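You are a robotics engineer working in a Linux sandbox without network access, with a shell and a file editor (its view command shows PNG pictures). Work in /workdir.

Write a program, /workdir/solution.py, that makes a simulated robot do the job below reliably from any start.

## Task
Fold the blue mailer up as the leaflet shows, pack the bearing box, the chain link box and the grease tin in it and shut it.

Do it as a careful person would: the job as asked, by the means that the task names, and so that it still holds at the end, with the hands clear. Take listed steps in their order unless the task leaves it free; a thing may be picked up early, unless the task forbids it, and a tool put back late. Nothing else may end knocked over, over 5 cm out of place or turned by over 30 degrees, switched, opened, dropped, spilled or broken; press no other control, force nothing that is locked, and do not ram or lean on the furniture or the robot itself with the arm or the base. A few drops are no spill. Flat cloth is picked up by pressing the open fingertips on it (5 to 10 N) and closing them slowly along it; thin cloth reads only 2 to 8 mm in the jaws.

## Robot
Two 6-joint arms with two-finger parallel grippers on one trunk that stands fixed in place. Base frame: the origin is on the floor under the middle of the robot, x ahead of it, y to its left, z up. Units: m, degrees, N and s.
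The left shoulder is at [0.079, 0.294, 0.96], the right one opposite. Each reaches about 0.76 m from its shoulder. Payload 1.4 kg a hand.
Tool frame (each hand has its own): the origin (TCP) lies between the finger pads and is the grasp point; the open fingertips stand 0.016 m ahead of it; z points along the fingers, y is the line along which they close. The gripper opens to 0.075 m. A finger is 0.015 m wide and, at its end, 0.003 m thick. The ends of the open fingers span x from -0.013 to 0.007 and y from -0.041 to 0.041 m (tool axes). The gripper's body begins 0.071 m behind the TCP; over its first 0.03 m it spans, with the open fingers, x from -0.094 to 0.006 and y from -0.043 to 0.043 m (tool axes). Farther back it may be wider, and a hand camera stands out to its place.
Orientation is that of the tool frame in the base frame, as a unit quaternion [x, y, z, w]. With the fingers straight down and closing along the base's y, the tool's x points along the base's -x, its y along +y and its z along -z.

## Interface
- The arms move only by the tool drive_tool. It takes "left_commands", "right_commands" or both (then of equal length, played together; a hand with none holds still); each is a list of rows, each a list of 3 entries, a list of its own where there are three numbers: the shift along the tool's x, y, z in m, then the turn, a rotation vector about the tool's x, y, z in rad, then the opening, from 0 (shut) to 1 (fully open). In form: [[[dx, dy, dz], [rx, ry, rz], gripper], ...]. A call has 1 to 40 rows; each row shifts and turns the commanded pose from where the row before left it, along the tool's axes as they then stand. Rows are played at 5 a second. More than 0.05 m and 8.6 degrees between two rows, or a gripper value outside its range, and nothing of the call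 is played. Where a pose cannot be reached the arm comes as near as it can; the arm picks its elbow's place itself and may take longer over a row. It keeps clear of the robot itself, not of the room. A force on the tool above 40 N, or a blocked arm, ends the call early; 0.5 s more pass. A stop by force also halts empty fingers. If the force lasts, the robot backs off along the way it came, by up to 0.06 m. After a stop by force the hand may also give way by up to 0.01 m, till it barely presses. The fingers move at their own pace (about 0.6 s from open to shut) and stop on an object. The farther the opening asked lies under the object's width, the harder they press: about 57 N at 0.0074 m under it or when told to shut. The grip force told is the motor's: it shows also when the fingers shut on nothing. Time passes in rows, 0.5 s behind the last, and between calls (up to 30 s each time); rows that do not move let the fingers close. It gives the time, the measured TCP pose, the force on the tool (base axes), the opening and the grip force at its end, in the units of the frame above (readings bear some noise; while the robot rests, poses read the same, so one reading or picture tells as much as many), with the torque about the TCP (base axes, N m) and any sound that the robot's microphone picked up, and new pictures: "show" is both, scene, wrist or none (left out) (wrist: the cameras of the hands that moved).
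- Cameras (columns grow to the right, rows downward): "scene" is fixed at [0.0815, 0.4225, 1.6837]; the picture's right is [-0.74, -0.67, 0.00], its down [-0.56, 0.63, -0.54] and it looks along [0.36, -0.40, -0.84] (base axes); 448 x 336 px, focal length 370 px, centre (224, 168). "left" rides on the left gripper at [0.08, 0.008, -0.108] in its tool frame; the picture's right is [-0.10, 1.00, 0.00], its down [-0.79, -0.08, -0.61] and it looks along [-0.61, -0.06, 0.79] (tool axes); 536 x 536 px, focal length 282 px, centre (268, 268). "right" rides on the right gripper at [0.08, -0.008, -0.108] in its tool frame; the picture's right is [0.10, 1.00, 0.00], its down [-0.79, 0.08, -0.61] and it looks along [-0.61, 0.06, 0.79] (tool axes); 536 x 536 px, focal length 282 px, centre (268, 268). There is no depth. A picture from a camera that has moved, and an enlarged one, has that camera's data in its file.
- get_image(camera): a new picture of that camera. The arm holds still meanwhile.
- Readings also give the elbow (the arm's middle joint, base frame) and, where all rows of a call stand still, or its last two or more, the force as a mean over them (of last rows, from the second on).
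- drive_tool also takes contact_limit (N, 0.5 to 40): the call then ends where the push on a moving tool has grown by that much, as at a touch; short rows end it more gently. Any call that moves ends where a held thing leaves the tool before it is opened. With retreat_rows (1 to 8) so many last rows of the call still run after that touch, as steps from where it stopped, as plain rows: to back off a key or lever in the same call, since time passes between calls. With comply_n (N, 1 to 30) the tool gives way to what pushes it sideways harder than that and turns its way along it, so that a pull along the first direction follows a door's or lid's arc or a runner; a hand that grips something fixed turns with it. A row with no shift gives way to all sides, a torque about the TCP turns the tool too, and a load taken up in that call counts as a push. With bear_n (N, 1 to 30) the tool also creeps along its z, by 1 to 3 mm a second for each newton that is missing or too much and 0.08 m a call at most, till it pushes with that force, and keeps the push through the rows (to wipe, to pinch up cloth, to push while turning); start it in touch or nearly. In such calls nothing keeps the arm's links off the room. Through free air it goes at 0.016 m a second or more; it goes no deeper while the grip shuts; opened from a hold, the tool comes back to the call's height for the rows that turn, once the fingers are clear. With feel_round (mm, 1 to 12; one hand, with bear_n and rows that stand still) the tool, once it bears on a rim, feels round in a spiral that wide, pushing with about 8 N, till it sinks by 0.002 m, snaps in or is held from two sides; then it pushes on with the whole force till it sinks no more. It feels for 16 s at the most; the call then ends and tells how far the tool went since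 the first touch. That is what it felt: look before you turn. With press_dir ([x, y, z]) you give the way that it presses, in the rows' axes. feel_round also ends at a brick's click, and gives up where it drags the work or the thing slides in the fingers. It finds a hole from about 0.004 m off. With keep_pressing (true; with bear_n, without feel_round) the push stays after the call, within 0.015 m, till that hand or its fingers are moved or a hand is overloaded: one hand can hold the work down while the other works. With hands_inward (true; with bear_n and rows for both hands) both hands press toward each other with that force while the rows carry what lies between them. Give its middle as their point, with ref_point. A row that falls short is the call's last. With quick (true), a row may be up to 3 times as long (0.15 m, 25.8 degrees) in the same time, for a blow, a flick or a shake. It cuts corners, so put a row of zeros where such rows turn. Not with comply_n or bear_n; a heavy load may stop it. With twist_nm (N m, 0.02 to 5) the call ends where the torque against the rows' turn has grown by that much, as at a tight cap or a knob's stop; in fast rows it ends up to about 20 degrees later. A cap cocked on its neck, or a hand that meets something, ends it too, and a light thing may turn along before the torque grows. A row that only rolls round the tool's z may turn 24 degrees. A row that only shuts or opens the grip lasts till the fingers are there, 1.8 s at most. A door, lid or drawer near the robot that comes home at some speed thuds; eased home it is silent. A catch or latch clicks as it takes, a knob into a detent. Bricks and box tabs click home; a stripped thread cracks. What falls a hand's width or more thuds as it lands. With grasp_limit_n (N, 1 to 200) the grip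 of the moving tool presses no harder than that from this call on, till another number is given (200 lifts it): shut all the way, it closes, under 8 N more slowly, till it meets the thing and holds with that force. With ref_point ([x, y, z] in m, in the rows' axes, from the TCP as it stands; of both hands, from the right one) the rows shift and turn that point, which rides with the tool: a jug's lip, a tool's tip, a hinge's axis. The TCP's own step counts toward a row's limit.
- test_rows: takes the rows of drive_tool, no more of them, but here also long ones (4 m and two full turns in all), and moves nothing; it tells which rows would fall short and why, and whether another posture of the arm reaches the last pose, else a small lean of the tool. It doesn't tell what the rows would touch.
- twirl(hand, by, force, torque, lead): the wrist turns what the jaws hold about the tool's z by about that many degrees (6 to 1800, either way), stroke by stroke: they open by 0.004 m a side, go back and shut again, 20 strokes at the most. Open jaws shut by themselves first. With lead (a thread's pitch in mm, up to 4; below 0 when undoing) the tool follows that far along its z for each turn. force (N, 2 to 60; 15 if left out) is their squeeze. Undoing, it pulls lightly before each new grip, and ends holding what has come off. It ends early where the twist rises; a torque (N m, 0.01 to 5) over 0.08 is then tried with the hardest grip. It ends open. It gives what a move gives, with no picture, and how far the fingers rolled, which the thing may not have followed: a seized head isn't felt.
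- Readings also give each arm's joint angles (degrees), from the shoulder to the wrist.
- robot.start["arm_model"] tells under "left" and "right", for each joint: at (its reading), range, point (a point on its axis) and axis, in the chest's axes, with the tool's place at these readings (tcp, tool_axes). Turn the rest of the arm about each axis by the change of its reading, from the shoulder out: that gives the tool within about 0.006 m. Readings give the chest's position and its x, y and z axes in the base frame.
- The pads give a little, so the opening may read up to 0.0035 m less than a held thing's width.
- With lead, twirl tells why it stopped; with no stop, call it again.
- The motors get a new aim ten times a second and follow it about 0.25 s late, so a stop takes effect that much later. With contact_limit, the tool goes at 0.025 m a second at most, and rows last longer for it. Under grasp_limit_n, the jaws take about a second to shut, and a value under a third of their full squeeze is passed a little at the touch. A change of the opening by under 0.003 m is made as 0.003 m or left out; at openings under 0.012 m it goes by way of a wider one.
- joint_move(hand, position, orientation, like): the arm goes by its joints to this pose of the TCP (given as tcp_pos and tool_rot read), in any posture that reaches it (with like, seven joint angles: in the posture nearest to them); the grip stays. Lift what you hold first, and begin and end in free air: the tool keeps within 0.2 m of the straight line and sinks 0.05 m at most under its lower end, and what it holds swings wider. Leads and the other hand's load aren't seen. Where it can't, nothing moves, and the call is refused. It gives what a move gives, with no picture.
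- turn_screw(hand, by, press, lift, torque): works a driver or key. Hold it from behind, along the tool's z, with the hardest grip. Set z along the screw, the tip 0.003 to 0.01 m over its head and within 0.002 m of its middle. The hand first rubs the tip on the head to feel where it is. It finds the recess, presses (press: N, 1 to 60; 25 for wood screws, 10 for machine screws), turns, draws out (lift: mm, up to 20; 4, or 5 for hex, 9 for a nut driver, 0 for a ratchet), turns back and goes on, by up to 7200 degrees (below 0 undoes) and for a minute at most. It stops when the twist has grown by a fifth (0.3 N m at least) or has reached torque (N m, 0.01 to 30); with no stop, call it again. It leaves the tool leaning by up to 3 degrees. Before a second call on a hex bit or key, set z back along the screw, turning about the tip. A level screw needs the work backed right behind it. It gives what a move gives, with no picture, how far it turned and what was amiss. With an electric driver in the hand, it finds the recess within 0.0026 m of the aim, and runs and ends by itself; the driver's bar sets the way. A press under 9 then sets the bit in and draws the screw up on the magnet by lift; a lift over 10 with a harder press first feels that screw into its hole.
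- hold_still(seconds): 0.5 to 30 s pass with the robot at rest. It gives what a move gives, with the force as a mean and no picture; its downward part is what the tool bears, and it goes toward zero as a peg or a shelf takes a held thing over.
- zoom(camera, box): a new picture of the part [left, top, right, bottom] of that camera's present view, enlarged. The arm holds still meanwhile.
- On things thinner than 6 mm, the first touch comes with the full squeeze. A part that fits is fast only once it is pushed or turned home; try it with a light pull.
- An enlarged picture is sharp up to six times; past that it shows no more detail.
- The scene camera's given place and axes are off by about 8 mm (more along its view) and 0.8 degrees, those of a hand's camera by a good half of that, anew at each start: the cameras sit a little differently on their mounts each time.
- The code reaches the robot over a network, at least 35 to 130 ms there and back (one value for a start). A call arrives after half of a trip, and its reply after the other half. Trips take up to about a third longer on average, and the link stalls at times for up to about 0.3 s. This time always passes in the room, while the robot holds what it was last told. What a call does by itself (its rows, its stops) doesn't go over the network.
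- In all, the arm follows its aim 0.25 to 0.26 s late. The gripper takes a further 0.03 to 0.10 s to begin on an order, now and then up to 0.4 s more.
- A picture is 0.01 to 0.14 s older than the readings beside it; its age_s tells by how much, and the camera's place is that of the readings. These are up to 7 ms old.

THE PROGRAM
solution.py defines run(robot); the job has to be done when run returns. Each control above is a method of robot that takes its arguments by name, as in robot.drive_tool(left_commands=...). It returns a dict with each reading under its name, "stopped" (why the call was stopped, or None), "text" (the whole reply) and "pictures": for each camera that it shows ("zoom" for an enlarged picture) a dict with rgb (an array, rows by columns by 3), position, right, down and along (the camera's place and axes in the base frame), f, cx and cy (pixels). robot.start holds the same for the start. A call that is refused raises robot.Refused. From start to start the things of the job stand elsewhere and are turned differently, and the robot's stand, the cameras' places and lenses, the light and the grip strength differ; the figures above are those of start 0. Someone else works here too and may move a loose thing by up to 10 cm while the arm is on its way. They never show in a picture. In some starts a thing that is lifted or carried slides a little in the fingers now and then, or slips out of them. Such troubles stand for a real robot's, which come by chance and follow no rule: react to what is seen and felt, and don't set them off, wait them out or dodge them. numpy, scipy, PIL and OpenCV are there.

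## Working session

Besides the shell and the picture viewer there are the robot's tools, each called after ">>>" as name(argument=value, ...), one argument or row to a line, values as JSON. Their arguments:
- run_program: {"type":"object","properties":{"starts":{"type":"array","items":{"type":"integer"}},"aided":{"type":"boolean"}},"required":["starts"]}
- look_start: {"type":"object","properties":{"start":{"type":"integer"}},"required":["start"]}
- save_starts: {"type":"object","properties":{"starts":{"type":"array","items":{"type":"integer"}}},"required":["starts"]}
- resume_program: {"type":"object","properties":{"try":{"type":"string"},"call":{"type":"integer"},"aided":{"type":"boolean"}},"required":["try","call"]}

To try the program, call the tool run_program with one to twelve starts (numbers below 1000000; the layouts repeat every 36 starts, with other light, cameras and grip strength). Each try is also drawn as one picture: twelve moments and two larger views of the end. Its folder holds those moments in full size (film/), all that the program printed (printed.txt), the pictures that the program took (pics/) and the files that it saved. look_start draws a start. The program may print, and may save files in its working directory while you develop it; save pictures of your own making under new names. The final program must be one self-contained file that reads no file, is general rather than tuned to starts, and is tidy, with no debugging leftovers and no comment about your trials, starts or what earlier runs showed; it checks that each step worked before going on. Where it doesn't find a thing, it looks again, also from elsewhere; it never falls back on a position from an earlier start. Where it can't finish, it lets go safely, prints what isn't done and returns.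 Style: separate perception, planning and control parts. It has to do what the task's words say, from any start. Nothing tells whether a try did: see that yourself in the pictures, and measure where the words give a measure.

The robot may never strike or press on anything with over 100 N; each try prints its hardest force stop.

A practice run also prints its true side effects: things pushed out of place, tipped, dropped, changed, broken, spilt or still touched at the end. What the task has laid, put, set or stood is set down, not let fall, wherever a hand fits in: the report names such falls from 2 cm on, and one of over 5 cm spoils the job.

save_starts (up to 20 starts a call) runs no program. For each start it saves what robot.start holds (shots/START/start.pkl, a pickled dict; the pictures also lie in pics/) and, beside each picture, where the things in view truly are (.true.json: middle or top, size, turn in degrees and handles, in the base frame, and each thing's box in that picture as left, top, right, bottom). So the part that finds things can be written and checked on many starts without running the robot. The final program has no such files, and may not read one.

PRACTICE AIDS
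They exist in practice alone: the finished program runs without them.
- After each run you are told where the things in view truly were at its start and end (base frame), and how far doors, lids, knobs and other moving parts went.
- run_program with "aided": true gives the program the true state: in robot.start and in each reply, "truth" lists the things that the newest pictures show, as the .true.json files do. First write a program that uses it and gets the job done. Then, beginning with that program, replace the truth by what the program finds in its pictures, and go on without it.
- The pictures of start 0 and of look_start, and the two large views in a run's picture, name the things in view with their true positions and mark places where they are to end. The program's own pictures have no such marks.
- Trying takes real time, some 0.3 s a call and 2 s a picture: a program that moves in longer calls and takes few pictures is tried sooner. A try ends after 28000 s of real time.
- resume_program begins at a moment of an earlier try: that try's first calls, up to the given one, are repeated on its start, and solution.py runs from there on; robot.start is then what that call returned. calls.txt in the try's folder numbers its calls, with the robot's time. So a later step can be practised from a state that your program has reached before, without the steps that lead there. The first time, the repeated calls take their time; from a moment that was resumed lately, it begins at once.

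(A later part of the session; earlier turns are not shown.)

```bash
cd /workdir && cat dev/g_kpack.py dev/g_llid.py dev/x_dev.py tmp/dry.py tmp/h.py tmp/see.py
```

```text
    # ---- packing ----

    def look_down(self, hand, x, y):
        """Looks at a place on the bench from above, and notes the spares that show."""
        posture = overhead_posture(self.arms[hand].model, hand, np.array([x, y, SPARE_LEVEL]), self.space(hand))
        if posture is None:
            return {}
        self.go(hand, posture, FULL_GAP)
        view = self.body.look(hand)
        seen = {spare: pose for spare in SPARES if (pose := find_spare(view, spare))}
        self.spares |= seen
        self.tray = {spare: pose.p for spare, pose in seen.items()} | self.tray
        return seen

    def search(self, spare):
        last = [self.spares[spare].p[:2]] if spare in self.spares else []
        for place in last + LOOKOUTS + [self.mailer.pose.p[:2]]:
            if spare in self.look_down("right", *place):
                return
        raise JobFailed(f"the {spare.name} is nowhere to be seen")

    def is_packed(self, spare):
        """Whether the spare lies in the mailer, clear of where the lid's flaps go."""
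        corners = self.mailer.pose.inverse() @ self.spares[spare] @ spare.corners
        return bool(np.all(np.abs(corners[:, :2] - [0.003, 0]) < [0.054, 0.082]))

    def holds(self, stroke):
        return abs(self.body.gap("right") - stroke.width + 0.001) < 0.005

    def plan_packing(self, spare):
        """A stroke that packs the spare; if the mailer must stand elsewhere for it, that is done instead."""
        designs, room = pack_designs(spare, self.spares[spare]), self.room(without=spare)
        for place, brushing in product([self.mailer.pose, *PACK_PLACES], ((), ("tuck",))):
            mailer = self.mailer.placed(place)
            space = Space(mailer.cloud(brushing), self.arms["left"].spheres(), room)
            stroke = choose_stroke(self.arms["right"].model, mailer, designs, lambda *_: space, 7)
            if stroke is not None and stroke.merit > 2.5:
                if place is self.mailer.pose:
                    return stroke
                self.place(place)
                self.let_go("right")
                return None
        raise JobFailed(f"there is no room to take the {spare.name}")

    def pick(self, spare, stroke):
        """Takes the spare up and returns the stroke as it was done; None if the spare has moved."""
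        self.go("right", stroke.postures[0], stroke.steps()[0].gap, rest=3)
        self.body.move("right", stroke.parts["approach"], rest=4)
        self.arms["right"].learn_lag()
        pose = find_spare(self.body.look("right"), spare)
        if pose is None or np.linalg.norm(pose.p - self.spares[spare].p) > 0.012:
            self.body.move("right", stroke.parts["lift"][1:])
            return None
        self.spares[spare] = Pose(pose.p, self.spares[spare].R)
        stroke = drawn_up(partial(pack_stroke, spare, self.spares[spare], *stroke.design.args[2:]), self.mailer)
        self.play("right", stroke, "grasp", "lift")
        return stroke

    def lay_in(self, stroke):
        """Carries what the right hand holds into the mailer; False if it is lost on the way."""
        arm = self.arms["right"]
        self.go("right", posture_for(arm.model, stroke.parts["carry"][0].pose), load=stroke.load)
        self.glance(HANDS, ("lid", "tuck"))
        if not self.holds(stroke):
            return False
        stroke = stroke.design(self.mailer)
        self.play("right", stroke, "lower")
        arm.learn_lag()
        self.play("right", stroke, "lay", "leave")
        return True

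    def put_back(self, stroke):
        """Sets what the right hand holds down where it was taken from."""
        above, taken = stroke.parts["lift"][-1].pose, stroke.parts["grasp"][0].pose
        self.body.withdraw("right", 0, max(0, above.p[2] - self.arms["right"].pose().p[2]), release=0)
        self.go("right", posture_for(self.arms["right"].model, above), load=stroke.load)
        self.body.move("right", [Step(taken.shifted(0.01 * EZ)), Step(taken, speed=0.012)]
                       + [Step(taken, gap=stroke.width + 0.01)] * 6 + [Step(above)])

    def pack(self, spare):
        for _ in range(7):
            self.search(spare)
            if self.is_packed(spare):
                return
            stroke = self.plan_packing(spare)
            stroke = stroke and self.pick(spare, stroke)
            try:
                if stroke and self.holds(stroke) and self.lay_in(stroke):
                    self.spares[spare] = self.mailer.pose @ Pose(spare.slot)
                    return
            except JobFailed:
                if self.holds(stroke) and self.arms["right"].gap < stroke.width:
                    self.put_back(stroke)
                raise
        raise JobFailed(f"the {spare.name} could not be packed")

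    def pack_all(self):
        self.busy = "right", {}
        if not self.spares:
            self.place(PACK_PLACES[0])
        self.let_go("right")
        self.park("left")
        for spare in SPARES:
            if spare not in self.spares:
                self.search(spare)
        for _ in range(3):
            for spare in SPARES:
                if not self.is_packed(spare):
                    self.pack(spare)
            seen = self.look_down("right", *self.mailer.pose.p[:2])
            self.glance(["right"])
            for spare in set(SPARES) - set(seen):
                self.search(spare)
            if all(map(self.is_packed, SPARES)):
                self.spares = {}
                return
        raise JobFailed("the spares do not all lie in the mailer")

    # ---- the lid ----

    def bend_wing(self, side):
        wing, hand = sided("wing", side), HANDS[side < 0]
        for _ in range(4):
            if self.mailer.angles[wing] > 83:
                return
            self.place(LID_PLACE)
            stroke = self.plan(hand, *(self.steered(hand, partial(push_stroke, wing, side * along, 0.041, 168, 0.028))
                                       for along in (0.005, 0.015)))
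            self.hold(other(hand), partial(front_clasp_designs, -side), stroke, force=12)
            self.perform(hand, stroke, {"lid": 6, wing: 15})
        raise JobFailed(f"the {wing} would not bend")

    def plan_on_lid(self, designs):
        """Plans a stroke of the right hand, and steadies the mailer for it with the left one."""
        self.place(TUCK_PLACE)
        self.let_go("right")
        stroke = self.plan("right", designs)
        self.hold("left", partial(steady_designs, 1), stroke, force=16)
        return stroke

    def bend_tuck(self):
        for _ in range(4):
            if self.mailer.angles["tuck"] > 42:
                return
            self.perform("right", self.plan_on_lid(tuck_bend_designs()), {"lid": 10, "tuck": 12})
        raise JobFailed("the tuck flap would not bend")

    def tuck_in(self):
        watch = {"lid": 12, "tuck": 12}
        stroke = self.begin("right", self.plan_on_lid(lid_designs(tuck_in_stroke)), watch)
        self.play("right", stroke)
        self.rivals.append(self.mailer.bent({"lid": 54, "tuck": 60}))
        self.play("right", shut_stroke(*stroke.design.args, self.mailer), "work", "leave")
        self.observe(watch, mover="right")

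    def shut_lid(self):
        for _ in range(5):
            if self.mailer.opening() < 4:
                return
            if self.mailer.opening() < 22 and self.mailer.angles["tuck"] > 80:
                self.perform("right", self.plan_on_lid(lid_designs(shut_stroke)), {"lid": 8, "tuck": 5})
            else:
                self.tuck_in()
        raise JobFailed("the lid would not stay shut")


def run(robot):
    job = Job(robot)
    try:
        job.work()
        for hand in HANDS:
            job.park(hand)
    except JobFailed as trouble:
        print(f"Stopped: {trouble}.")
        for name, _ in job.left_to_do:
            print("Not done:", name)
        with suppress(JobFailed):
            job.free_hands()
import pickle, time, os, sys, types, traceback
np.set_printoptions(precision=4, suppress=True, linewidth=200)
def log(*a):
    open('log.txt','a').write(' '.join(str(x) for x in a)+'\n')
class Counted:
    def __init__(s,robot,n=0): s._r=robot; s.n=n; s.start=robot.start; s.Refused=robot.Refused; s.T={}; s.t=0; s._up(robot.start); s.A=true_angles(s); s.M=None
    def _up(s,r):
        s.t=r.get('time_s',s.t)
        if r.get('truth'): s.T=s.T|{t['name'].replace('blue mailer ',''):t for t in r['truth']}
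    def __getattr__(s,k):
        if k.startswith('_'): raise AttributeError(k)
        f=getattr(s._r,k)
        def g(**kw):
            s.n+=1; r=f(**kw)
            if k=='drive_tool' and r.get('truth'): s.T={}
            s._up(r)
            if k=='drive_tool':
                A=true_angles(s); ch=[f"{short(n)}={v:.0f}" for n,v in sorted(A.items()) if abs(v-s.A.get(n,v))>2.5]
                s.A|={n:v for n,v in A.items() if abs(v-s.A.get(n,999))>2.5}
                m=s.T.get('blue mailer')
                if m and (s.M is None or np.abs((np.r_[m['centre'],m['yaw']/400,m['tilt']/400]-s.M)).max()>.0035):
                    s.M=np.r_[m['centre'],m['yaw']/400,m['tilt']/400]; ch.append(f"M={m['centre']} {m['yaw']+90} t{m['tilt']}")
                if ch: log(f'      #{s.n}',*ch)
            snd=[l for l in r.get('text','').split('\n') if 'sound' in l.lower() or 'click' in l.lower()]
            if snd: log('   SOUND',s.n,r.get('heard'))
            return r
        return g
TN={'front wall':'front','back wall':'back','lid':'lid','tuck flap':'tuck'}
for _s in ('left','right'):
    for _a,_b in (('front ear','ear_front'),('back ear','ear_back'),('outer wall','outer'),('wall top','top'),('inner wall','inner'),('lid wing','wing')): TN[_s+' '+_a]=_b+'_'+_s
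def short(n): return n.replace('_left','L').replace('_right','R').replace('ear_front','ef').replace('ear_back','eb')
def true_angles(robot): return {TN.get(k,k):t['now'] for k,t in robot.T.items() if 'now' in t}
def angles(robot):
    m=robot.T.get('blue mailer',{})
    return f"#{robot.n} M={m.get('centre',[0]*3)[:2]} {m.get('yaw',-90)+90:.0f} "+' '.join(f"{short(k)}={v:.0f}" for k,v in sorted(true_angles(robot).items()) if abs(v)>0.6)
def logplan(hand,s):
    f=lambda a:('z%s x%s'%(np.round(a[:,2],1),np.round(a[:,0],1)) if a.ndim==2 else str(np.round(a,3))) if isinstance(a,np.ndarray) else str(round(a,3) if isinstance(a,float) else '' if isinstance(a,list) else a)
    log('plan',hand,s.design.func.__name__,' '.join(map(f,s.design.args)).replace('  ',' ').replace('. ',' '),'m%.0f'%s.merit)
def err(body,h):
    a=body.arms[h]; return f"err {np.round((a.pose().p-a.goal().p)*1e3).astype(int)} F {np.round(body.reply[h+'_force']).astype(int)}"
def report(job,views,seen,spread):
    r=job.body.robot; M=seen.mailer; T=true_angles(r)
    log(f"  see#{r.n}",np.round(M.pose.p[:2],3),'%.1f'%heading(M.pose.R[:,0]),'s%.2f/%d'%(seen.share(),len(seen.shown)),*[f"{short(n)}={M.angles[n]:.0f}"+(f"({T[n]:.0f})" if abs(T.get(n,M.angles[n])-M.angles[n])>2 else '') for n in spread if spread[n]>3 or abs(T.get(n,M.angles[n])-M.angles[n])>2],seen.unsure(spread) or '')
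    _reg(); pickle.dump(([(dict(rgb=v.rgb,f=v.f,cx=v.centre[0],cy=v.centre[1]),v.pose.p,v.pose.R,v.blockers,v.slack) for v in views],M.pose.p,M.pose.R,M.angles,r.T),open(f'see{r.n:03d}.pkl','wb'))
def _reg():
    m=types.ModuleType('<run_path>'); m.__dict__.update(globals()); sys.modules['<run_path>']=m
def save(name,job):
    _reg(); body=job.body; r,rep=body.robot,body.reply; body.robot=None; body.reply=None
    pickle.dump((job,r.n),open(name+'.pkl','wb')); body.robot,body.reply=r,rep; log('CHECKPOINT',name,r.n,'t',r.t)
def load(path,robot):
    _reg(); job,n=pickle.load(open('/workdir/runs/'+path+'.pkl','rb')); job.body.robot=Counted(robot,n); job.body.reply=robot.start
    for a in job.arms.values(): a.__dict__.setdefault('hold','press' if a.force.any() else None)
    job.mailer=job.mailer.bent({}); job.snaps=0; job.body.__dict__.setdefault('clicks',0); job.__dict__.setdefault('locked',{}); job.spares={[s for s in SPARES if s.name==k.name][0]:v for k,v in job.__dict__.get('spares',{}).items()}
    job.__dict__.setdefault('chance',np.random.default_rng(0))
    for a in job.arms.values(): a.chain.limits[2,0]=np.radians(26); a.__dict__.setdefault('boost',np.zeros(3))
    return job
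def guarded(f):
    def run(robot):
        try: f(robot)
        except Exception as e: log("EXC",repr(e)[:600],[(f.name,f.lineno) for f in traceback.extract_tb(e.__traceback__)][2:])
    return run
def snap(job,hand,name,size=150):
    v=job.body.look(hand); a=job.arms[hand]
    u=v.project((a.pose()@TIP)[None])[0] if not isinstance(v.project((a.pose()@TIP)[None]),tuple) else v.project((a.pose()@TIP)[None])[0][0]
    x,y=int(u[0]),int(u[1]); im=np.pad(v.rgb,((size,size),(size,size),(0,0)))[y:y+2*size,x:x+2*size]
    cv2.imwrite(name+'.png',cv2.resize(im[...,::-1].astype('u1'),(400,400),interpolation=cv2.INTER_CUBIC))
    log('snap',name,angles(job.body.robot),'tip',np.round(job.mailer.pose.inverse()@(a.pose()@TIP)*1e3,1),err(job.body,hand))
def resync(job,hands=HANDS):
    r=job.body.robot
    for h in hands:
        P=job.body.reply
        rep=job.body._read(r.joint_move(hand=h,position=list(np.add(P[h+'_tcp_pos'],[0,0,.004])),orientation=P[h+'_tool_rot'],like=P[h+'_joint angles']))
        a=job.arms[h]; a.start_afresh(); a.gap=min(FULL_GAP,rep[h+'_finger_gap']); a.trim*=0
        a.command=a.chain.inverse(pose_reading(P,h).shifted([0,0,.004]),a.q)[0]
        log('resync',h,np.round(np.degrees(a.command-a.q),1))
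def rawup(job,h,d,g):
    R=pose_reading(job.body.reply,h).R; n=int(d/.005)
    job.body._read(job.body.robot.drive_tool(**{h+'_commands':[[(R.T@EZ*d/n).tolist(),[0,0,0],g]]*n+[[[0,0,0],[0,0,0],g]]*3}))
def state(job,name,*names):
    T=true_angles(job.body.robot); log(name,*[f"{short(n)}={T.get(n,-99):.1f}" for n in names])
def logspares(job,view,fits):
    T=job.body.robot.T; o=[]
    for s,f in fits.items():
        t=T.get(s.name)
        o.append(s.name[:2]+(' -' if f is None else f" {f[1]:.2f} {np.round(f[0].p[:2],3)}"+(f" d{np.round((f[0].p[:2]-t['centre'][:2])*1e3)} {wrap(heading(f[0].R[:,0])-t['yaw'],180)*s.faces:.0f}" if t else '')))
    log(f'  spares#{job.body.robot.n}',*o)
    _reg(); pickle.dump(([(dict(rgb=view.rgb,f=view.f,cx=view.centre[0],cy=view.centre[1]),view.pose.p,view.pose.R,view.blockers,view.slack)],job.mailer.pose.p,job.mailer.pose.R,job.mailer.angles,T),open(f'spa{job.body.robot.n:03d}.pkl','wb'))
def chunked(n):
    plain=Body.move
    def move(self,hand,steps,**k):
        if not any(s.bends and s.force.any() for s in steps): return plain(self,hand,steps,**k)
        for i in range(0,len(steps),n):
            plain(self,hand,steps[i:i+n],**k); b=steps[i:i+n][-1].bends or {}
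            log('     >',*[f"{short(a)}={v:.0f}" for a,v in b.items()],err(self,hand),'| T',*[f"{short(a)}={true_angles(self.robot).get(a,-99):.1f}" for a in b])
    Body.move=move
from h import *
import lib
def dry(job):
    for a in job.arms.values(): a.__dict__.setdefault('hold','press' if a.force.any() else None); job.body.clicks=0; job.__dict__.setdefault('locked',{}); job.snaps=0; job.spares={}
    job.__dict__.setdefault('chance',np.random.default_rng(0))
    class R:
        n=0; T={}; t=0
        def drive_tool(s,**k): s.n+=1; s.t+=.2*len(k.get('left_commands') or k['right_commands'])+.6; return dict(stopped=None,text='')
    job.body.robot=R(); job.body.reply={'left_force':0,'right_force':0}
    lib.Job.observe=lambda *a,**k:None; lib.Body.settle=lambda *a,**k:None; lib.Arm.learn_lag=lambda *a:None; lib.Body.gap=lambda s,h:.009; lib.Arm.pose=lib.Arm.goal
    lib.save=lambda *a:None; lib.err=lambda *a:''; lib.angles=lambda *a:''; lib.guarded=lambda f:f
    lib.log=lambda *a: None if str(a[0]).startswith('  ') else print(*a)
    return job
lib.guarded=lambda f:f
exec('def logplan'+open('/workdir/dev/x_dev.py').read().split('def logplan')[1].split('def err')[0],lib.__dict__)
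def use(f): exec(open('/workdir/dev/'+f).read(),lib.__dict__)
def why(job,hand,design,others=np.zeros((0,4)),thr=14,room=ROOM):
    model=job.arms[hand].model; s=design(job.mailer); q=None; gap=0; bends={}; out=[]
    for part,steps in s.parts.items():
      for k,st in enumerate(steps):
        q2=find_posture(model,st.pose,q)
        if q2 is None:
            qq,miss=model.solve(st.pose,q if q is not None else np.r_[0,.6,1.5,1,1.5,0]); out.append(f'{part}{k}:IK{np.degrees(qq).round().astype(int).tolist()}'); q=qq; continue
        q=q2; gap=gap if st.gap is None else st.gap; bends=st.bends or bends
        S=arm_spheres(model,q,gap); B=job.mailer.bent(bends); n=len(HAND_SPHERES)
        best=min(((cKDTree(B.panels[nm]@p.cloud).query(S[FINGER_END:,:3])[0]-.0015-S[FINGER_END:,3]).min(),nm,int((cKDTree(B.panels[nm]@p.cloud).query(S[FINGER_END:,:3])[0]-S[FINGER_END:,3]).argmin())+FINGER_END) for nm,p in PANELS.items() if nm not in s.handled)
        nm=lambda i:str((HAND_SPHERES[i,:3]*1e3).round().astype(int).tolist()).replace(' ','') if i<n else f'link{i-n}'
        rc=room.clearance(S); rc[:FINGER_END]=3*rc[:FINGER_END]+.012
        lim=np.degrees(np.minimum(q-model.chain.limits[:,0],model.chain.limits[:,1]-q)); lim[2]=(np.degrees(q[2])-22)/1.5
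        oc=sphere_distances(S,others)-Space.ARM_MARGIN
        c=[(best[0]*1e3+6,best[1]+nm(best[2])),(rc.min()*1e3+6,'room'+nm(rc.argmin())),(lim.min(),f'j{lim.argmin()}'),(body_clearance(model.chain,q+model.chain.lead(q,st.force),gap)*1e3,'body'),(oc.min()*1e3+6,'arm'+nm(oc.argmin()))]
        out+=[f'{part}{k}:{w}={v:.0f}' for v,w in c if v<thr]
    seen=set(); out=[o for o in out if not (o.split(':')[1] in seen or seen.add(o.split(':')[1]))]
    print(design.args,' '.join(out))
lib.snap=lambda *a:None; lib.state=lambda *a:None
lib.chunked=lambda n:None
import sys,pickle,types
sys.path.insert(0,'/workdir/tmp')
import lib
from lib import *
np.set_printoptions(precision=4, suppress=True, linewidth=200)
sys.modules['<run_path>']=lib
lib.log=print
def getjob(p):
    j=pickle.load(open("/workdir/runs/"+p+".pkl","rb"))[0]; j.mailer=j.mailer.bent({})
    for a in j.arms.values(): a.chain.limits[2,0]=np.radians(26); a.__dict__.setdefault('boost',np.zeros(3))
    return j
from h import *
import glob,time
exec(open('/workdir/dev/x_dev.py').read().split("TN=")[1].join(["TN=",""]).split("def angles")[0])
def loadsee(f):
    V,p,R,A,T=pickle.load(open(f,'rb'))
    views=[View(v[0],Pose(v[1],v[2]),*v[3:]) for v in V]
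    return views,Mailer(Pose(p,R),A),dict.fromkeys(A,0)|{TN.get(k,k):t['now'] for k,t in T.items() if 'now' in t}
def draw(views,mailers,out,scale=1):
    ims=[]
    for v in views:
        im=cv2.resize(v.rgb[...,::-1].astype('u1'),None,fx=scale,fy=scale,interpolation=cv2.INTER_CUBIC)
        for M,c in zip(mailers,((0,255,0),(0,255,255))):
            e=EdgeSet(v,v.pose,M); ok=e.support()
            for p,o in zip(e.pixels,ok): cv2.circle(im,(int((p[0]+.5)*scale),int((p[1]+.5)*scale)),1,c if o else (0,0,255),-1)
        ims.append(im)
    cv2.imwrite(out,np.hstack(ims))
```

```bash
cd /workdir && cat dev/a_base.py dev/b_model.py dev/b_spares.py dev/c_arm.py
```

```text
"""Fold the blue roll-end mailer, pack the three spares into it and shut it."""
import re
from contextlib import suppress
from copy import copy
from functools import cache, partial
from itertools import product

import cv2
import numpy as np
from scipy.ndimage import map_coordinates
from scipy.optimize import minimize
from scipy.spatial import ConvexHull, cKDTree
from scipy.spatial.transform import Rotation

HANDS = ("left", "right")
MM = 1e-3
EX, EY, EZ = np.eye(3)
FULL_GAP = 0.075
BENCH = 0.74
NO_SPHERES = np.zeros((0, 4))


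def other(hand):
    return HANDS[1 - HANDS.index(hand)]


def side_of(hand):
    return 1 - 2 * HANDS.index(hand)


class JobFailed(Exception):
    """A step could not be done."""


# =============================================================================
# Geometry
# =============================================================================

def unit(v):
    v = np.asarray(v, float)
    return v / np.linalg.norm(v)


def skew(v):
    return np.array([[0, -v[2], v[1]], [v[2], 0, -v[0]], [-v[1], v[0], 0.0]])


def exp_rot(v):
    angle = np.linalg.norm(v)
    if angle < 1e-12:
        return np.eye(3)
    k = skew(np.asarray(v) / angle)
    return np.eye(3) + np.sin(angle) * k + (1 - np.cos(angle)) * k @ k


def log_rot(m):
    v = np.array([m[2, 1] - m[1, 2], m[0, 2] - m[2, 0], m[1, 0] - m[0, 1]]) / 2
    sine, cosine = np.linalg.norm(v), (np.trace(m) - 1) / 2
    if cosine < -0.9:
        return Rotation.from_matrix(m).as_rotvec()
    return v if sine < 1e-12 else v * np.arctan2(sine, cosine) / sine


def turn(axis, degrees):
    return exp_rot(unit(axis) * np.radians(degrees))


def tool_axes(z, x):
    """Tool orientation with the fingers along z and the camera side toward x."""
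    z = unit(z)
    x = unit(np.asarray(x, float) - z * np.dot(x, z))
    return np.column_stack([x, np.cross(z, x), z])


def wrap(degrees, period=360.0):
    return (degrees + period / 2) % period - period / 2


def heading(v):
    return np.degrees(np.arctan2(v[1], v[0]))


class Pose:
    """A rigid transform: position p and orientation R."""

    def __init__(self, p=(0, 0, 0), R=None):
        self.p = np.array(p, float)
        self.R = np.eye(3) if R is None else np.array(R, float)

    def __matmul__(self, other):
        if isinstance(other, Pose):
            return Pose(self.p + self.R @ other.p, self.R @ other.R)
        return np.asarray(other, float) @ self.R.T + self.p

    def inverse(self):
        return Pose(-self.R.T @ self.p, self.R.T)

    def shifted(self, d):
        return Pose(self.p + d, self.R)

    def toward(self, other, share):
        return Pose(self.p + share * (other.p - self.p),
                    self.R @ exp_rot(share * log_rot(self.R.T @ other.R)))

    def gap(self, other):
        """Distance in m and angle in degrees to another pose."""
        return (np.linalg.norm(other.p - self.p),
                np.degrees(np.linalg.norm(log_rot(self.R.T @ other.R))))


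def is_near(pose, goal, distance, angle):
    return bool(np.all(np.less(pose.gap(goal), (distance, angle))))


def about(point, axis, degrees):
    R = turn(axis, degrees)
    return Pose(point - R @ np.asarray(point, float), R)


DOWN = tool_axes(-EZ, -EX)


# =============================================================================
# The mailer: its own frame has the origin on the middle of the floor's upper
# face, x toward the lid, y to the left and z up.
# =============================================================================

CARD = 0.003
HALF_DEPTH, HALF_WIDTH, WALL = 0.0564, 0.0933, 0.0628


def in_outline(outline, point):
    return cv2.pointPolygonTest((outline[:, :2] / MM).astype("f4"),
                                (float(point[0] / MM), float(point[1] / MM)), False) >= 0


def outline_samples(outline, spacing):
    """Points along an outline and the outward normals there."""
    for a, b in zip(outline, np.roll(outline, -1, 0)):
        length = np.linalg.norm(b - a)
        if length < 0.006:
            continue
        along = (b - a) / length
        normal = np.cross(along, EZ)
        if in_outline(outline, (a + b) / 2 + normal * 0.5 * MM):
            normal = -normal
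        for s in np.linspace(0.002, length - 0.002, max(2, int(length / spacing))):
            yield a + along * s, normal


class Panel:
    """A flat piece of the blank, hinged to its parent; a positive angle folds it up."""

    def __init__(self, parent, hinge, axis, outline):
        self.parent = parent
        self.hinge = np.r_[np.array(hinge) * MM, -CARD / 2]
        self.axis = np.r_[axis, 0.0]
        self.outline = np.c_[np.array(outline, float) * MM, np.zeros(len(outline))]
        hull = ConvexHull(self.outline[:, :2])
        self.side_middles = np.c_[hull.points[hull.simplices].mean(1), np.zeros(len(hull.simplices))]
        hull = hull.equations
        self.normals = np.vstack([EZ, -EZ, np.c_[hull[:, :2], np.zeros(len(hull))]])
        self.offsets = np.r_[0, CARD, -hull[:, 2]]
        low, high = self.outline.min(0), self.outline.max(0)
        grid = np.mgrid[low[0]:high[0]:0.006, low[1]:high[1]:0.006].reshape(2, -1).T
        self.cloud = np.array([np.r_[p, 0] for p in grid if self.covers(p)]
                              + [p for p, _ in outline_samples(self.outline, 0.005)]) - EZ * CARD / 2

    def covers(self, point):
        return in_outline(self.outline, point)


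def _mirrored(points):
    return [(x, -y) for x, y in points]


def _both_sides(half):
    return half + _mirrored(half)[::-1]


def _blank():
    panels = {
        "floor": Panel(None, (0, 0), (1, 0), _both_sides([(-56.4, 93.3), (56.4, 93.3)])),
        "front": Panel("floor", (-56.4, 0), (0, 1), _both_sides(
            [(-108.6, 3), (-111, 8.5), (-119, 11.4), (-119, 90), (-56.4, 90)])),
        "back": Panel("floor", (56.4, 0), (0, -1), _both_sides([(56.4, 90), (119.3, 90)])),
        "lid": Panel("back", (119.3, 0), (0, -1), _both_sides([(119.3, 82.3), (228.6, 82.3)])),
        "tuck": Panel("lid", (228.6, 0), (0, -1), _both_sides(
            [(228.6, 77.3), (265, 77.3), (273, 75.6), (280, 71), (284.4, 64), (286, 56)])),
    }
    ear = [(59.5, 89.9), (59.5, 138.3), (64, 142.4), (101, 142.4), (115.2, 117), (117, 89.9)]
    sides = [
        ("ear_back", "back", (88, 89.9), ear),
        ("ear_front", "front", (-88, 89.9), [(-x, y) for x, y in ear]),
        ("outer", "floor", (0, 93.3), [(-56.4, 93.3), (-57.8, 98), (-57.8, 156.3),
                                       (57.8, 156.3), (57.8, 98), (56.4, 93.3)]),
        ("top", "outer", (0, 156.3), [(-53.7, 156.3), (-53.7, 163), (53.7, 163), (53.7, 156.3)]),
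        ("inner", "top", (0, 163), [(-53.7, 163), (-50.5, 223.8), (50.5, 223.8), (53.7, 163)]),
        ("wing", "lid", (174, 81.6), [(122, 81.6), (123, 89), (127, 99.3), (136, 112.7),
                                      (149.7, 124.5), (168.5, 135.9), (203.4, 135.9), (222, 81.6)]),
    ]
    for side in (1, -1):
        for name, parent, (x, y), outline in sides:
            panels[sided(name, side)] = Panel(
                parent if parent in panels else sided(parent, side), (x, side * y), (side, 0),
                outline if side > 0 else _mirrored(outline))
    return panels


def sided(name, side):
    return name + ("_left" if side > 0 else "_right")


PANELS = _blank()
SLOTS = [np.array([(sx * x, sy * y, 0) for x, y in ((18, 84.6), (41.6, 84.6), (41.6, 89), (18, 89))]) * MM
         for sx in (1, -1) for sy in (1, -1)]


def crease_of(name):
    """The narrow top of a side wall bends as much as the inner wall does, so they share one angle."""
    return name.replace("top", "inner")


CREASES = [name for name in PANELS if name != "floor" and crease_of(name) == name]


def lineage(name):
    """The creases between the panel and the floor."""
    return [] if name == "floor" else [crease_of(name)] + lineage(PANELS[name].parent)


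def carried_by(crease):
    """The panels that move when this crease bends."""
    return [name for name in PANELS if crease in lineage(name)]


def _joined(name, point, normal):
    """Whether the panel goes on into another one at this point of its outline."""
    return any(panel.covers(point + normal * 0.0015) for other, panel in PANELS.items()
               if panel.parent == name or other == PANELS[name].parent)


def _edges(name):
    """Points on the panel's cut edges and on the outside of its creases, and the edges' directions there."""
    samples = [(p - EZ * depth, np.cross(n, EZ)) for p, n in outline_samples(PANELS[name].outline, 0.005)
               for depth in ((CARD,) if _joined(name, p, n) else (0, CARD))
               if not (abs(p[1]) > 0.22 and 0.016 < abs(p[0]) < 0.044)
               and not (name == "front" and abs(p[1]) < 0.013 and p[0] < -0.1)]
    return np.array([p for p, _ in samples]), np.array([along for _, along in samples])


EDGES = {name: _edges(name) for name in PANELS}
BLUE_FACES = {name: np.array([True, True] + [_joined(name, *side) for side in zip(panel.side_middles, panel.normals[2:])])
              for name, panel in PANELS.items()}


class Mailer:
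    """Where the mailer stands, and how far each crease is bent, in degrees."""

    def __init__(self, pose, angles=None):
        self.pose, self.angles = pose, {name: (angles or {}).get(name, 0.0) for name in CREASES}
        self.panels = {"floor": pose}
        for name, panel in list(PANELS.items())[1:]:
            self.panels[name] = self.panels[panel.parent] @ about(panel.hinge, panel.axis, self.angles[crease_of(name)])

    def bent(self, angles):
        return Mailer(self.pose, self.angles | angles)

    def placed(self, pose):
        return Mailer(pose, self.angles)

    def is_rolled(self, side):
        return bool(self.angles[sided("inner", side)] > 80)

    def opening(self):
        """How many degrees the lid stands above its shut position."""
        return 180 - self.angles["back"] - self.angles["lid"]

    def crease(self, name):
        """A point on the panel's hinge and the hinge's axis, in the base frame."""
        return self.panels[name] @ PANELS[name].hinge, self.panels[name].R @ PANELS[name].axis

    def cloud(self, without=()):
        return np.vstack([self.panels[name] @ panel.cloud for name, panel in PANELS.items() if name not in without])

    def cast(self, origin, rays):
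        """How far along each ray the card lies, and whether it shows a blue face there."""
        depth, blue = np.full(len(rays), np.inf), np.zeros(len(rays), bool)
        for name, panel in PANELS.items():
            pose = self.panels[name]
            closing = rays @ pose.R @ panel.normals.T + 1e-12
            crossing = (panel.offsets - panel.normals @ (pose.inverse() @ origin)) / closing
            entry = np.where(closing < 0, crossing, -np.inf)
            near = entry.max(1)
            hit = (near > 0) & (near < np.minimum(depth, np.where(closing > 0, crossing, np.inf).min(1)))
            depth[hit], blue[hit] = near[hit], BLUE_FACES[name][entry[hit].argmax(1)]
        return depth, blue


def _flat_rim():
    rim = [(p, -n) for slot in SLOTS for p, n in outline_samples(slot, 0.005)]
    for panel in PANELS.values():
        for p, n in outline_samples(panel.outline, 0.005):
            at_tab = abs(p[1]) > 0.22 and 0.016 < abs(p[0]) < 0.044
            if not at_tab and not any(q.covers(p + n * 0.004) for q in PANELS.values()):
                rim.append((p, n))
    return np.array([p for p, _ in rim]), np.array([n for _, n in rim])


FLAT_RIM = _flat_rim()


class Spare:
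    """A thing to pack. Its frame has the origin under its middle; a box has a white label on part of its top."""

    def __init__(self, name, colour, size, slot, label=None):
        self.name, self.colour, self.size, self.slot = name, colour, np.array(size) * MM, np.r_[slot, 0] * MM
        self.faces = label is not None
        half = self.size / 2
        outline = ([(x * half[0], y * half[1]) for x, y in ((1, 1), (-1, 1), (-1, -1), (1, -1))] if self.faces else
                   [(turn(EZ, angle) @ EX * half[0])[:2] for angle in range(0, 360, 15)])
        self.corners = np.array([(x, y, z) for x, y in outline for z in (0, self.size[2])])
        self.label = np.array([(x, min(y, (label or 0) * MM), self.size[2]) for x, y in outline])
        grid = np.mgrid[-1:1:9j, -1:1:9j].reshape(2, -1).T
        self.cloud = np.array([np.r_[p * (half[:2] - CARD / 2), z] for p in grid for z in (0.006, self.size[2] - CARD / 2)
                               if self.faces or p @ p < 1.1])

    def width(self, quarter):
        """Its width between fingers that are turned by this angle from closing along its y."""
        return self.size[int(quarter % 180 == 0)]


SPARE_LEVEL = BENCH + CARD
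SPARES = [Spare("chain link box", "green", (60, 36, 17), (0, 0), -1),
          Spare("bearing box", "red", (46, 44, 17), (2, 48), -1),
          Spare("grease tin", "yellow", (46, 46, 18), (2, -47))]


# =============================================================================
# Arm model: nominal kinematics, and the errors that are measured anew each time
# =============================================================================

MOVING_JOINTS = [0, 1, 3, 4, 5, 6]


def joint_reading(reply, hand):
    return np.radians(np.array(reply[hand + "_joint angles"])[MOVING_JOINTS])


def pose_reading(reply, hand):
    return Pose(reply[hand + "_tcp_pos"], Rotation.from_quat(reply[hand + "_tool_rot"]).as_matrix())


def picture_pose(picture):
    axes = np.column_stack([picture["right"], picture["down"], picture["along"]])
    return Pose(picture["position"], Rotation.from_matrix(axes).as_matrix())


class Chain:
    """The arm as its motors see it."""

    LINK_MASS = np.array([1.2, 1.0, 0.45, 0.4, 0.6])
    STIFFNESS = np.array([80.0, 80.0, 80.0, 10.0, 10.0, 10.0])

    def __init__(self, start, hand):
        model, chest = start["arm_model"][hand], np.array(start["chest position"])
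        self.home = np.radians(np.array(model["at"])[MOVING_JOINTS])
        self.limits = np.radians(np.array(model["range"])[MOVING_JOINTS])
        self.limits[2, 0] = np.radians(26)
        self.points = np.array(model["point"])[MOVING_JOINTS] + chest
        self.axes = np.array([unit(a) for a in np.array(model["axis"])[MOVING_JOINTS]])
        self.tool = Pose(np.array(model["tcp"]) + chest,
                         Rotation.from_matrix(np.array(model["tool_axes"]).T).as_matrix())
        self._k = np.array([skew(a) for a in self.axes])
        self._kk = self._k @ self._k

    def forward(self, q):
        """The tool's pose, and each joint's point and axis."""
        d = (q - self.home)[:, None, None]
        turns = np.eye(3) + np.sin(d) * self._k + (1 - np.cos(d)) * self._kk
        R, t = np.eye(3), np.zeros(3)
        points, axes = np.empty((6, 3)), np.empty((6, 3))
        for i in range(6):
            points[i], axes[i] = R @ self.points[i] + t, R @ self.axes[i]
            R = R @ turns[i]
            t = points[i] - R @ self.points[i]
        return Pose(R @ self.tool.p + t, R @ self.tool.R), points, axes

    def jacobian(self, q, at=None):
        pose, points, axes = self.forward(q)
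        return pose, np.vstack([np.cross(axes, (pose.p if at is None else at) - points).T, axes.T])

    def weight_torque(self, q):
        """Roughly what the arm's own weight puts on each joint, in N m."""
        pose, points, axes = self.forward(q)
        centres = np.vstack([(points[1:4] + points[2:5]) / 2, points[5], pose @ [-0.04, 0, -0.1]])
        mass = np.cumsum(self.LINK_MASS[::-1])[::-1]
        moment = np.cumsum((centres * self.LINK_MASS[:, None])[::-1], 0)[::-1]
        arm = moment - mass[:, None] * points[1:]
        return np.r_[0, 9.81 * (arm[:, 0] * axes[1:, 1] - arm[:, 1] * axes[1:, 0])]

    def lead(self, q, force):
        """How far the command must lie beyond q for the tool to exert this force, as far as is safe."""
        if not force.any():
            return np.zeros(6)
        lead = self.jacobian(q)[1][:3].T @ force / self.STIFFNESS
        return lead / max(1.0, np.abs(lead).max() / np.radians(9))

    def inverse(self, goal, seed, margin=0.0, steps=40):
        """Joint angles for a pose, and what is left of the error in m."""
        low, high = self.limits[:, 0] + margin, self.limits[:, 1] - margin
        q = np.clip(seed, low, high)
        for _ in range(steps):
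            pose, jac = self.jacobian(q)
            error = np.r_[goal.p - pose.p, 0.2 * log_rot(goal.R @ pose.R.T)]
            if error @ error < 1e-10:
                break
            jac[3:] *= 0.2
            step = jac.T @ np.linalg.solve(jac @ jac.T + 5e-5 * np.eye(6), error)
            before, q = q, np.clip(q + step * min(1.0, 0.5 / np.abs(step).max()), low, high)
            if np.abs(q - before).max() < 2e-5:
                break
        return q, np.linalg.norm(error)


class ArmModel:
    """Where the tool and its camera truly are, given the motors' readings.

    The errors are, six numbers each: joint offsets, the arm's footing, the camera's
    mount, the joints' sag under weight, and their play."""

    PRIOR = np.r_[np.zeros(18), np.radians([0, 0.04, 0.1, 1.0, 1.5, 1.3]),
                  np.radians([0.17, 0.1, 0.07, 0.13, 0.17, 0.3])]
    SPREAD = np.r_[np.radians([0.5, 0.6, 0.7, 2.5, 2.0, 1.5]),
                   np.radians([0.4, 0.8, 0.4]), [0.012, 0.012, 0.008],
                   np.radians([0.45, 0.45, 0.45]), [0.005, 0.005, 0.005],
                   np.radians([1e-3, 0.04, 0.08, 0.3, 0.5, 0.6]),
                   np.radians([0.04, 0.04, 0.04, 0.05, 0.06, 0.08])]

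    def __init__(self, start, hand):
        self.chain = Chain(start, hand)
        self.mount = pose_reading(start, hand).inverse() @ picture_pose(start["pictures"][hand])
        self.errors = self.PRIOR.copy()

    def _footing(self):
        R, base = exp_rot(self.errors[6:9]), self.chain.points[0]
        return Pose(base - R @ base + self.errors[9:12], R)

    def _bend(self, q, way):
        return self.errors[:6] + self.errors[18:24] * self.chain.weight_torque(q) - self.errors[24:] * way

    def give(self, q, force):
        """How far the joints give, unseen by the motors, when the tool exerts this force."""
        return -self.errors[18:24] * (self.chain.jacobian(q)[1][:3].T @ force)

    def true_mount(self):
        return Pose(self.mount.p + self.errors[15:18], exp_rot(self.errors[12:15]) @ self.mount.R)

    def tool(self, q, way=0.0):
        """way: for each joint, the sign of its last motion."""
        return self._footing() @ self.chain.forward(q + self._bend(q, way))[0]

    def camera(self, q, way=0.0):
        return self.tool(q, way) @ self.true_mount()

    def camera_jacobian(self, q, way):
        """The camera's shift and turn in the base frame for a change of each error."""
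        tool, camera = self.tool(q, way), self.camera(q, way)
        joints = self.chain.jacobian(q + self._bend(q, way), at=self._footing().inverse() @ camera.p)[1]
        zero, eye = np.zeros((3, 3)), np.eye(3)
        footing = np.block([[-skew(camera.p - self.chain.points[0]), eye], [eye, zero]])
        mount = np.block([[zero, tool.R], [tool.R, zero]])
        return np.hstack([joints, footing, mount, joints * self.chain.weight_torque(q), -joints * way])

    def solve(self, goal, seed, way=0.0, margin=np.radians(3)):
        """The readings at which the tool truly has this pose, and the miss in m."""
        goal = self._footing().inverse() @ goal
        bent, miss = self.chain.inverse(goal, seed + self._bend(seed, way), steps=30, margin=-0.1)
        q = bent - self._bend(bent - self.errors[:6], way)
        over = np.maximum(self.chain.limits[:, 0] + margin - q, q - self.chain.limits[:, 1] + margin)
        return q, miss + 0.2 * max(0.0, over.max())
```

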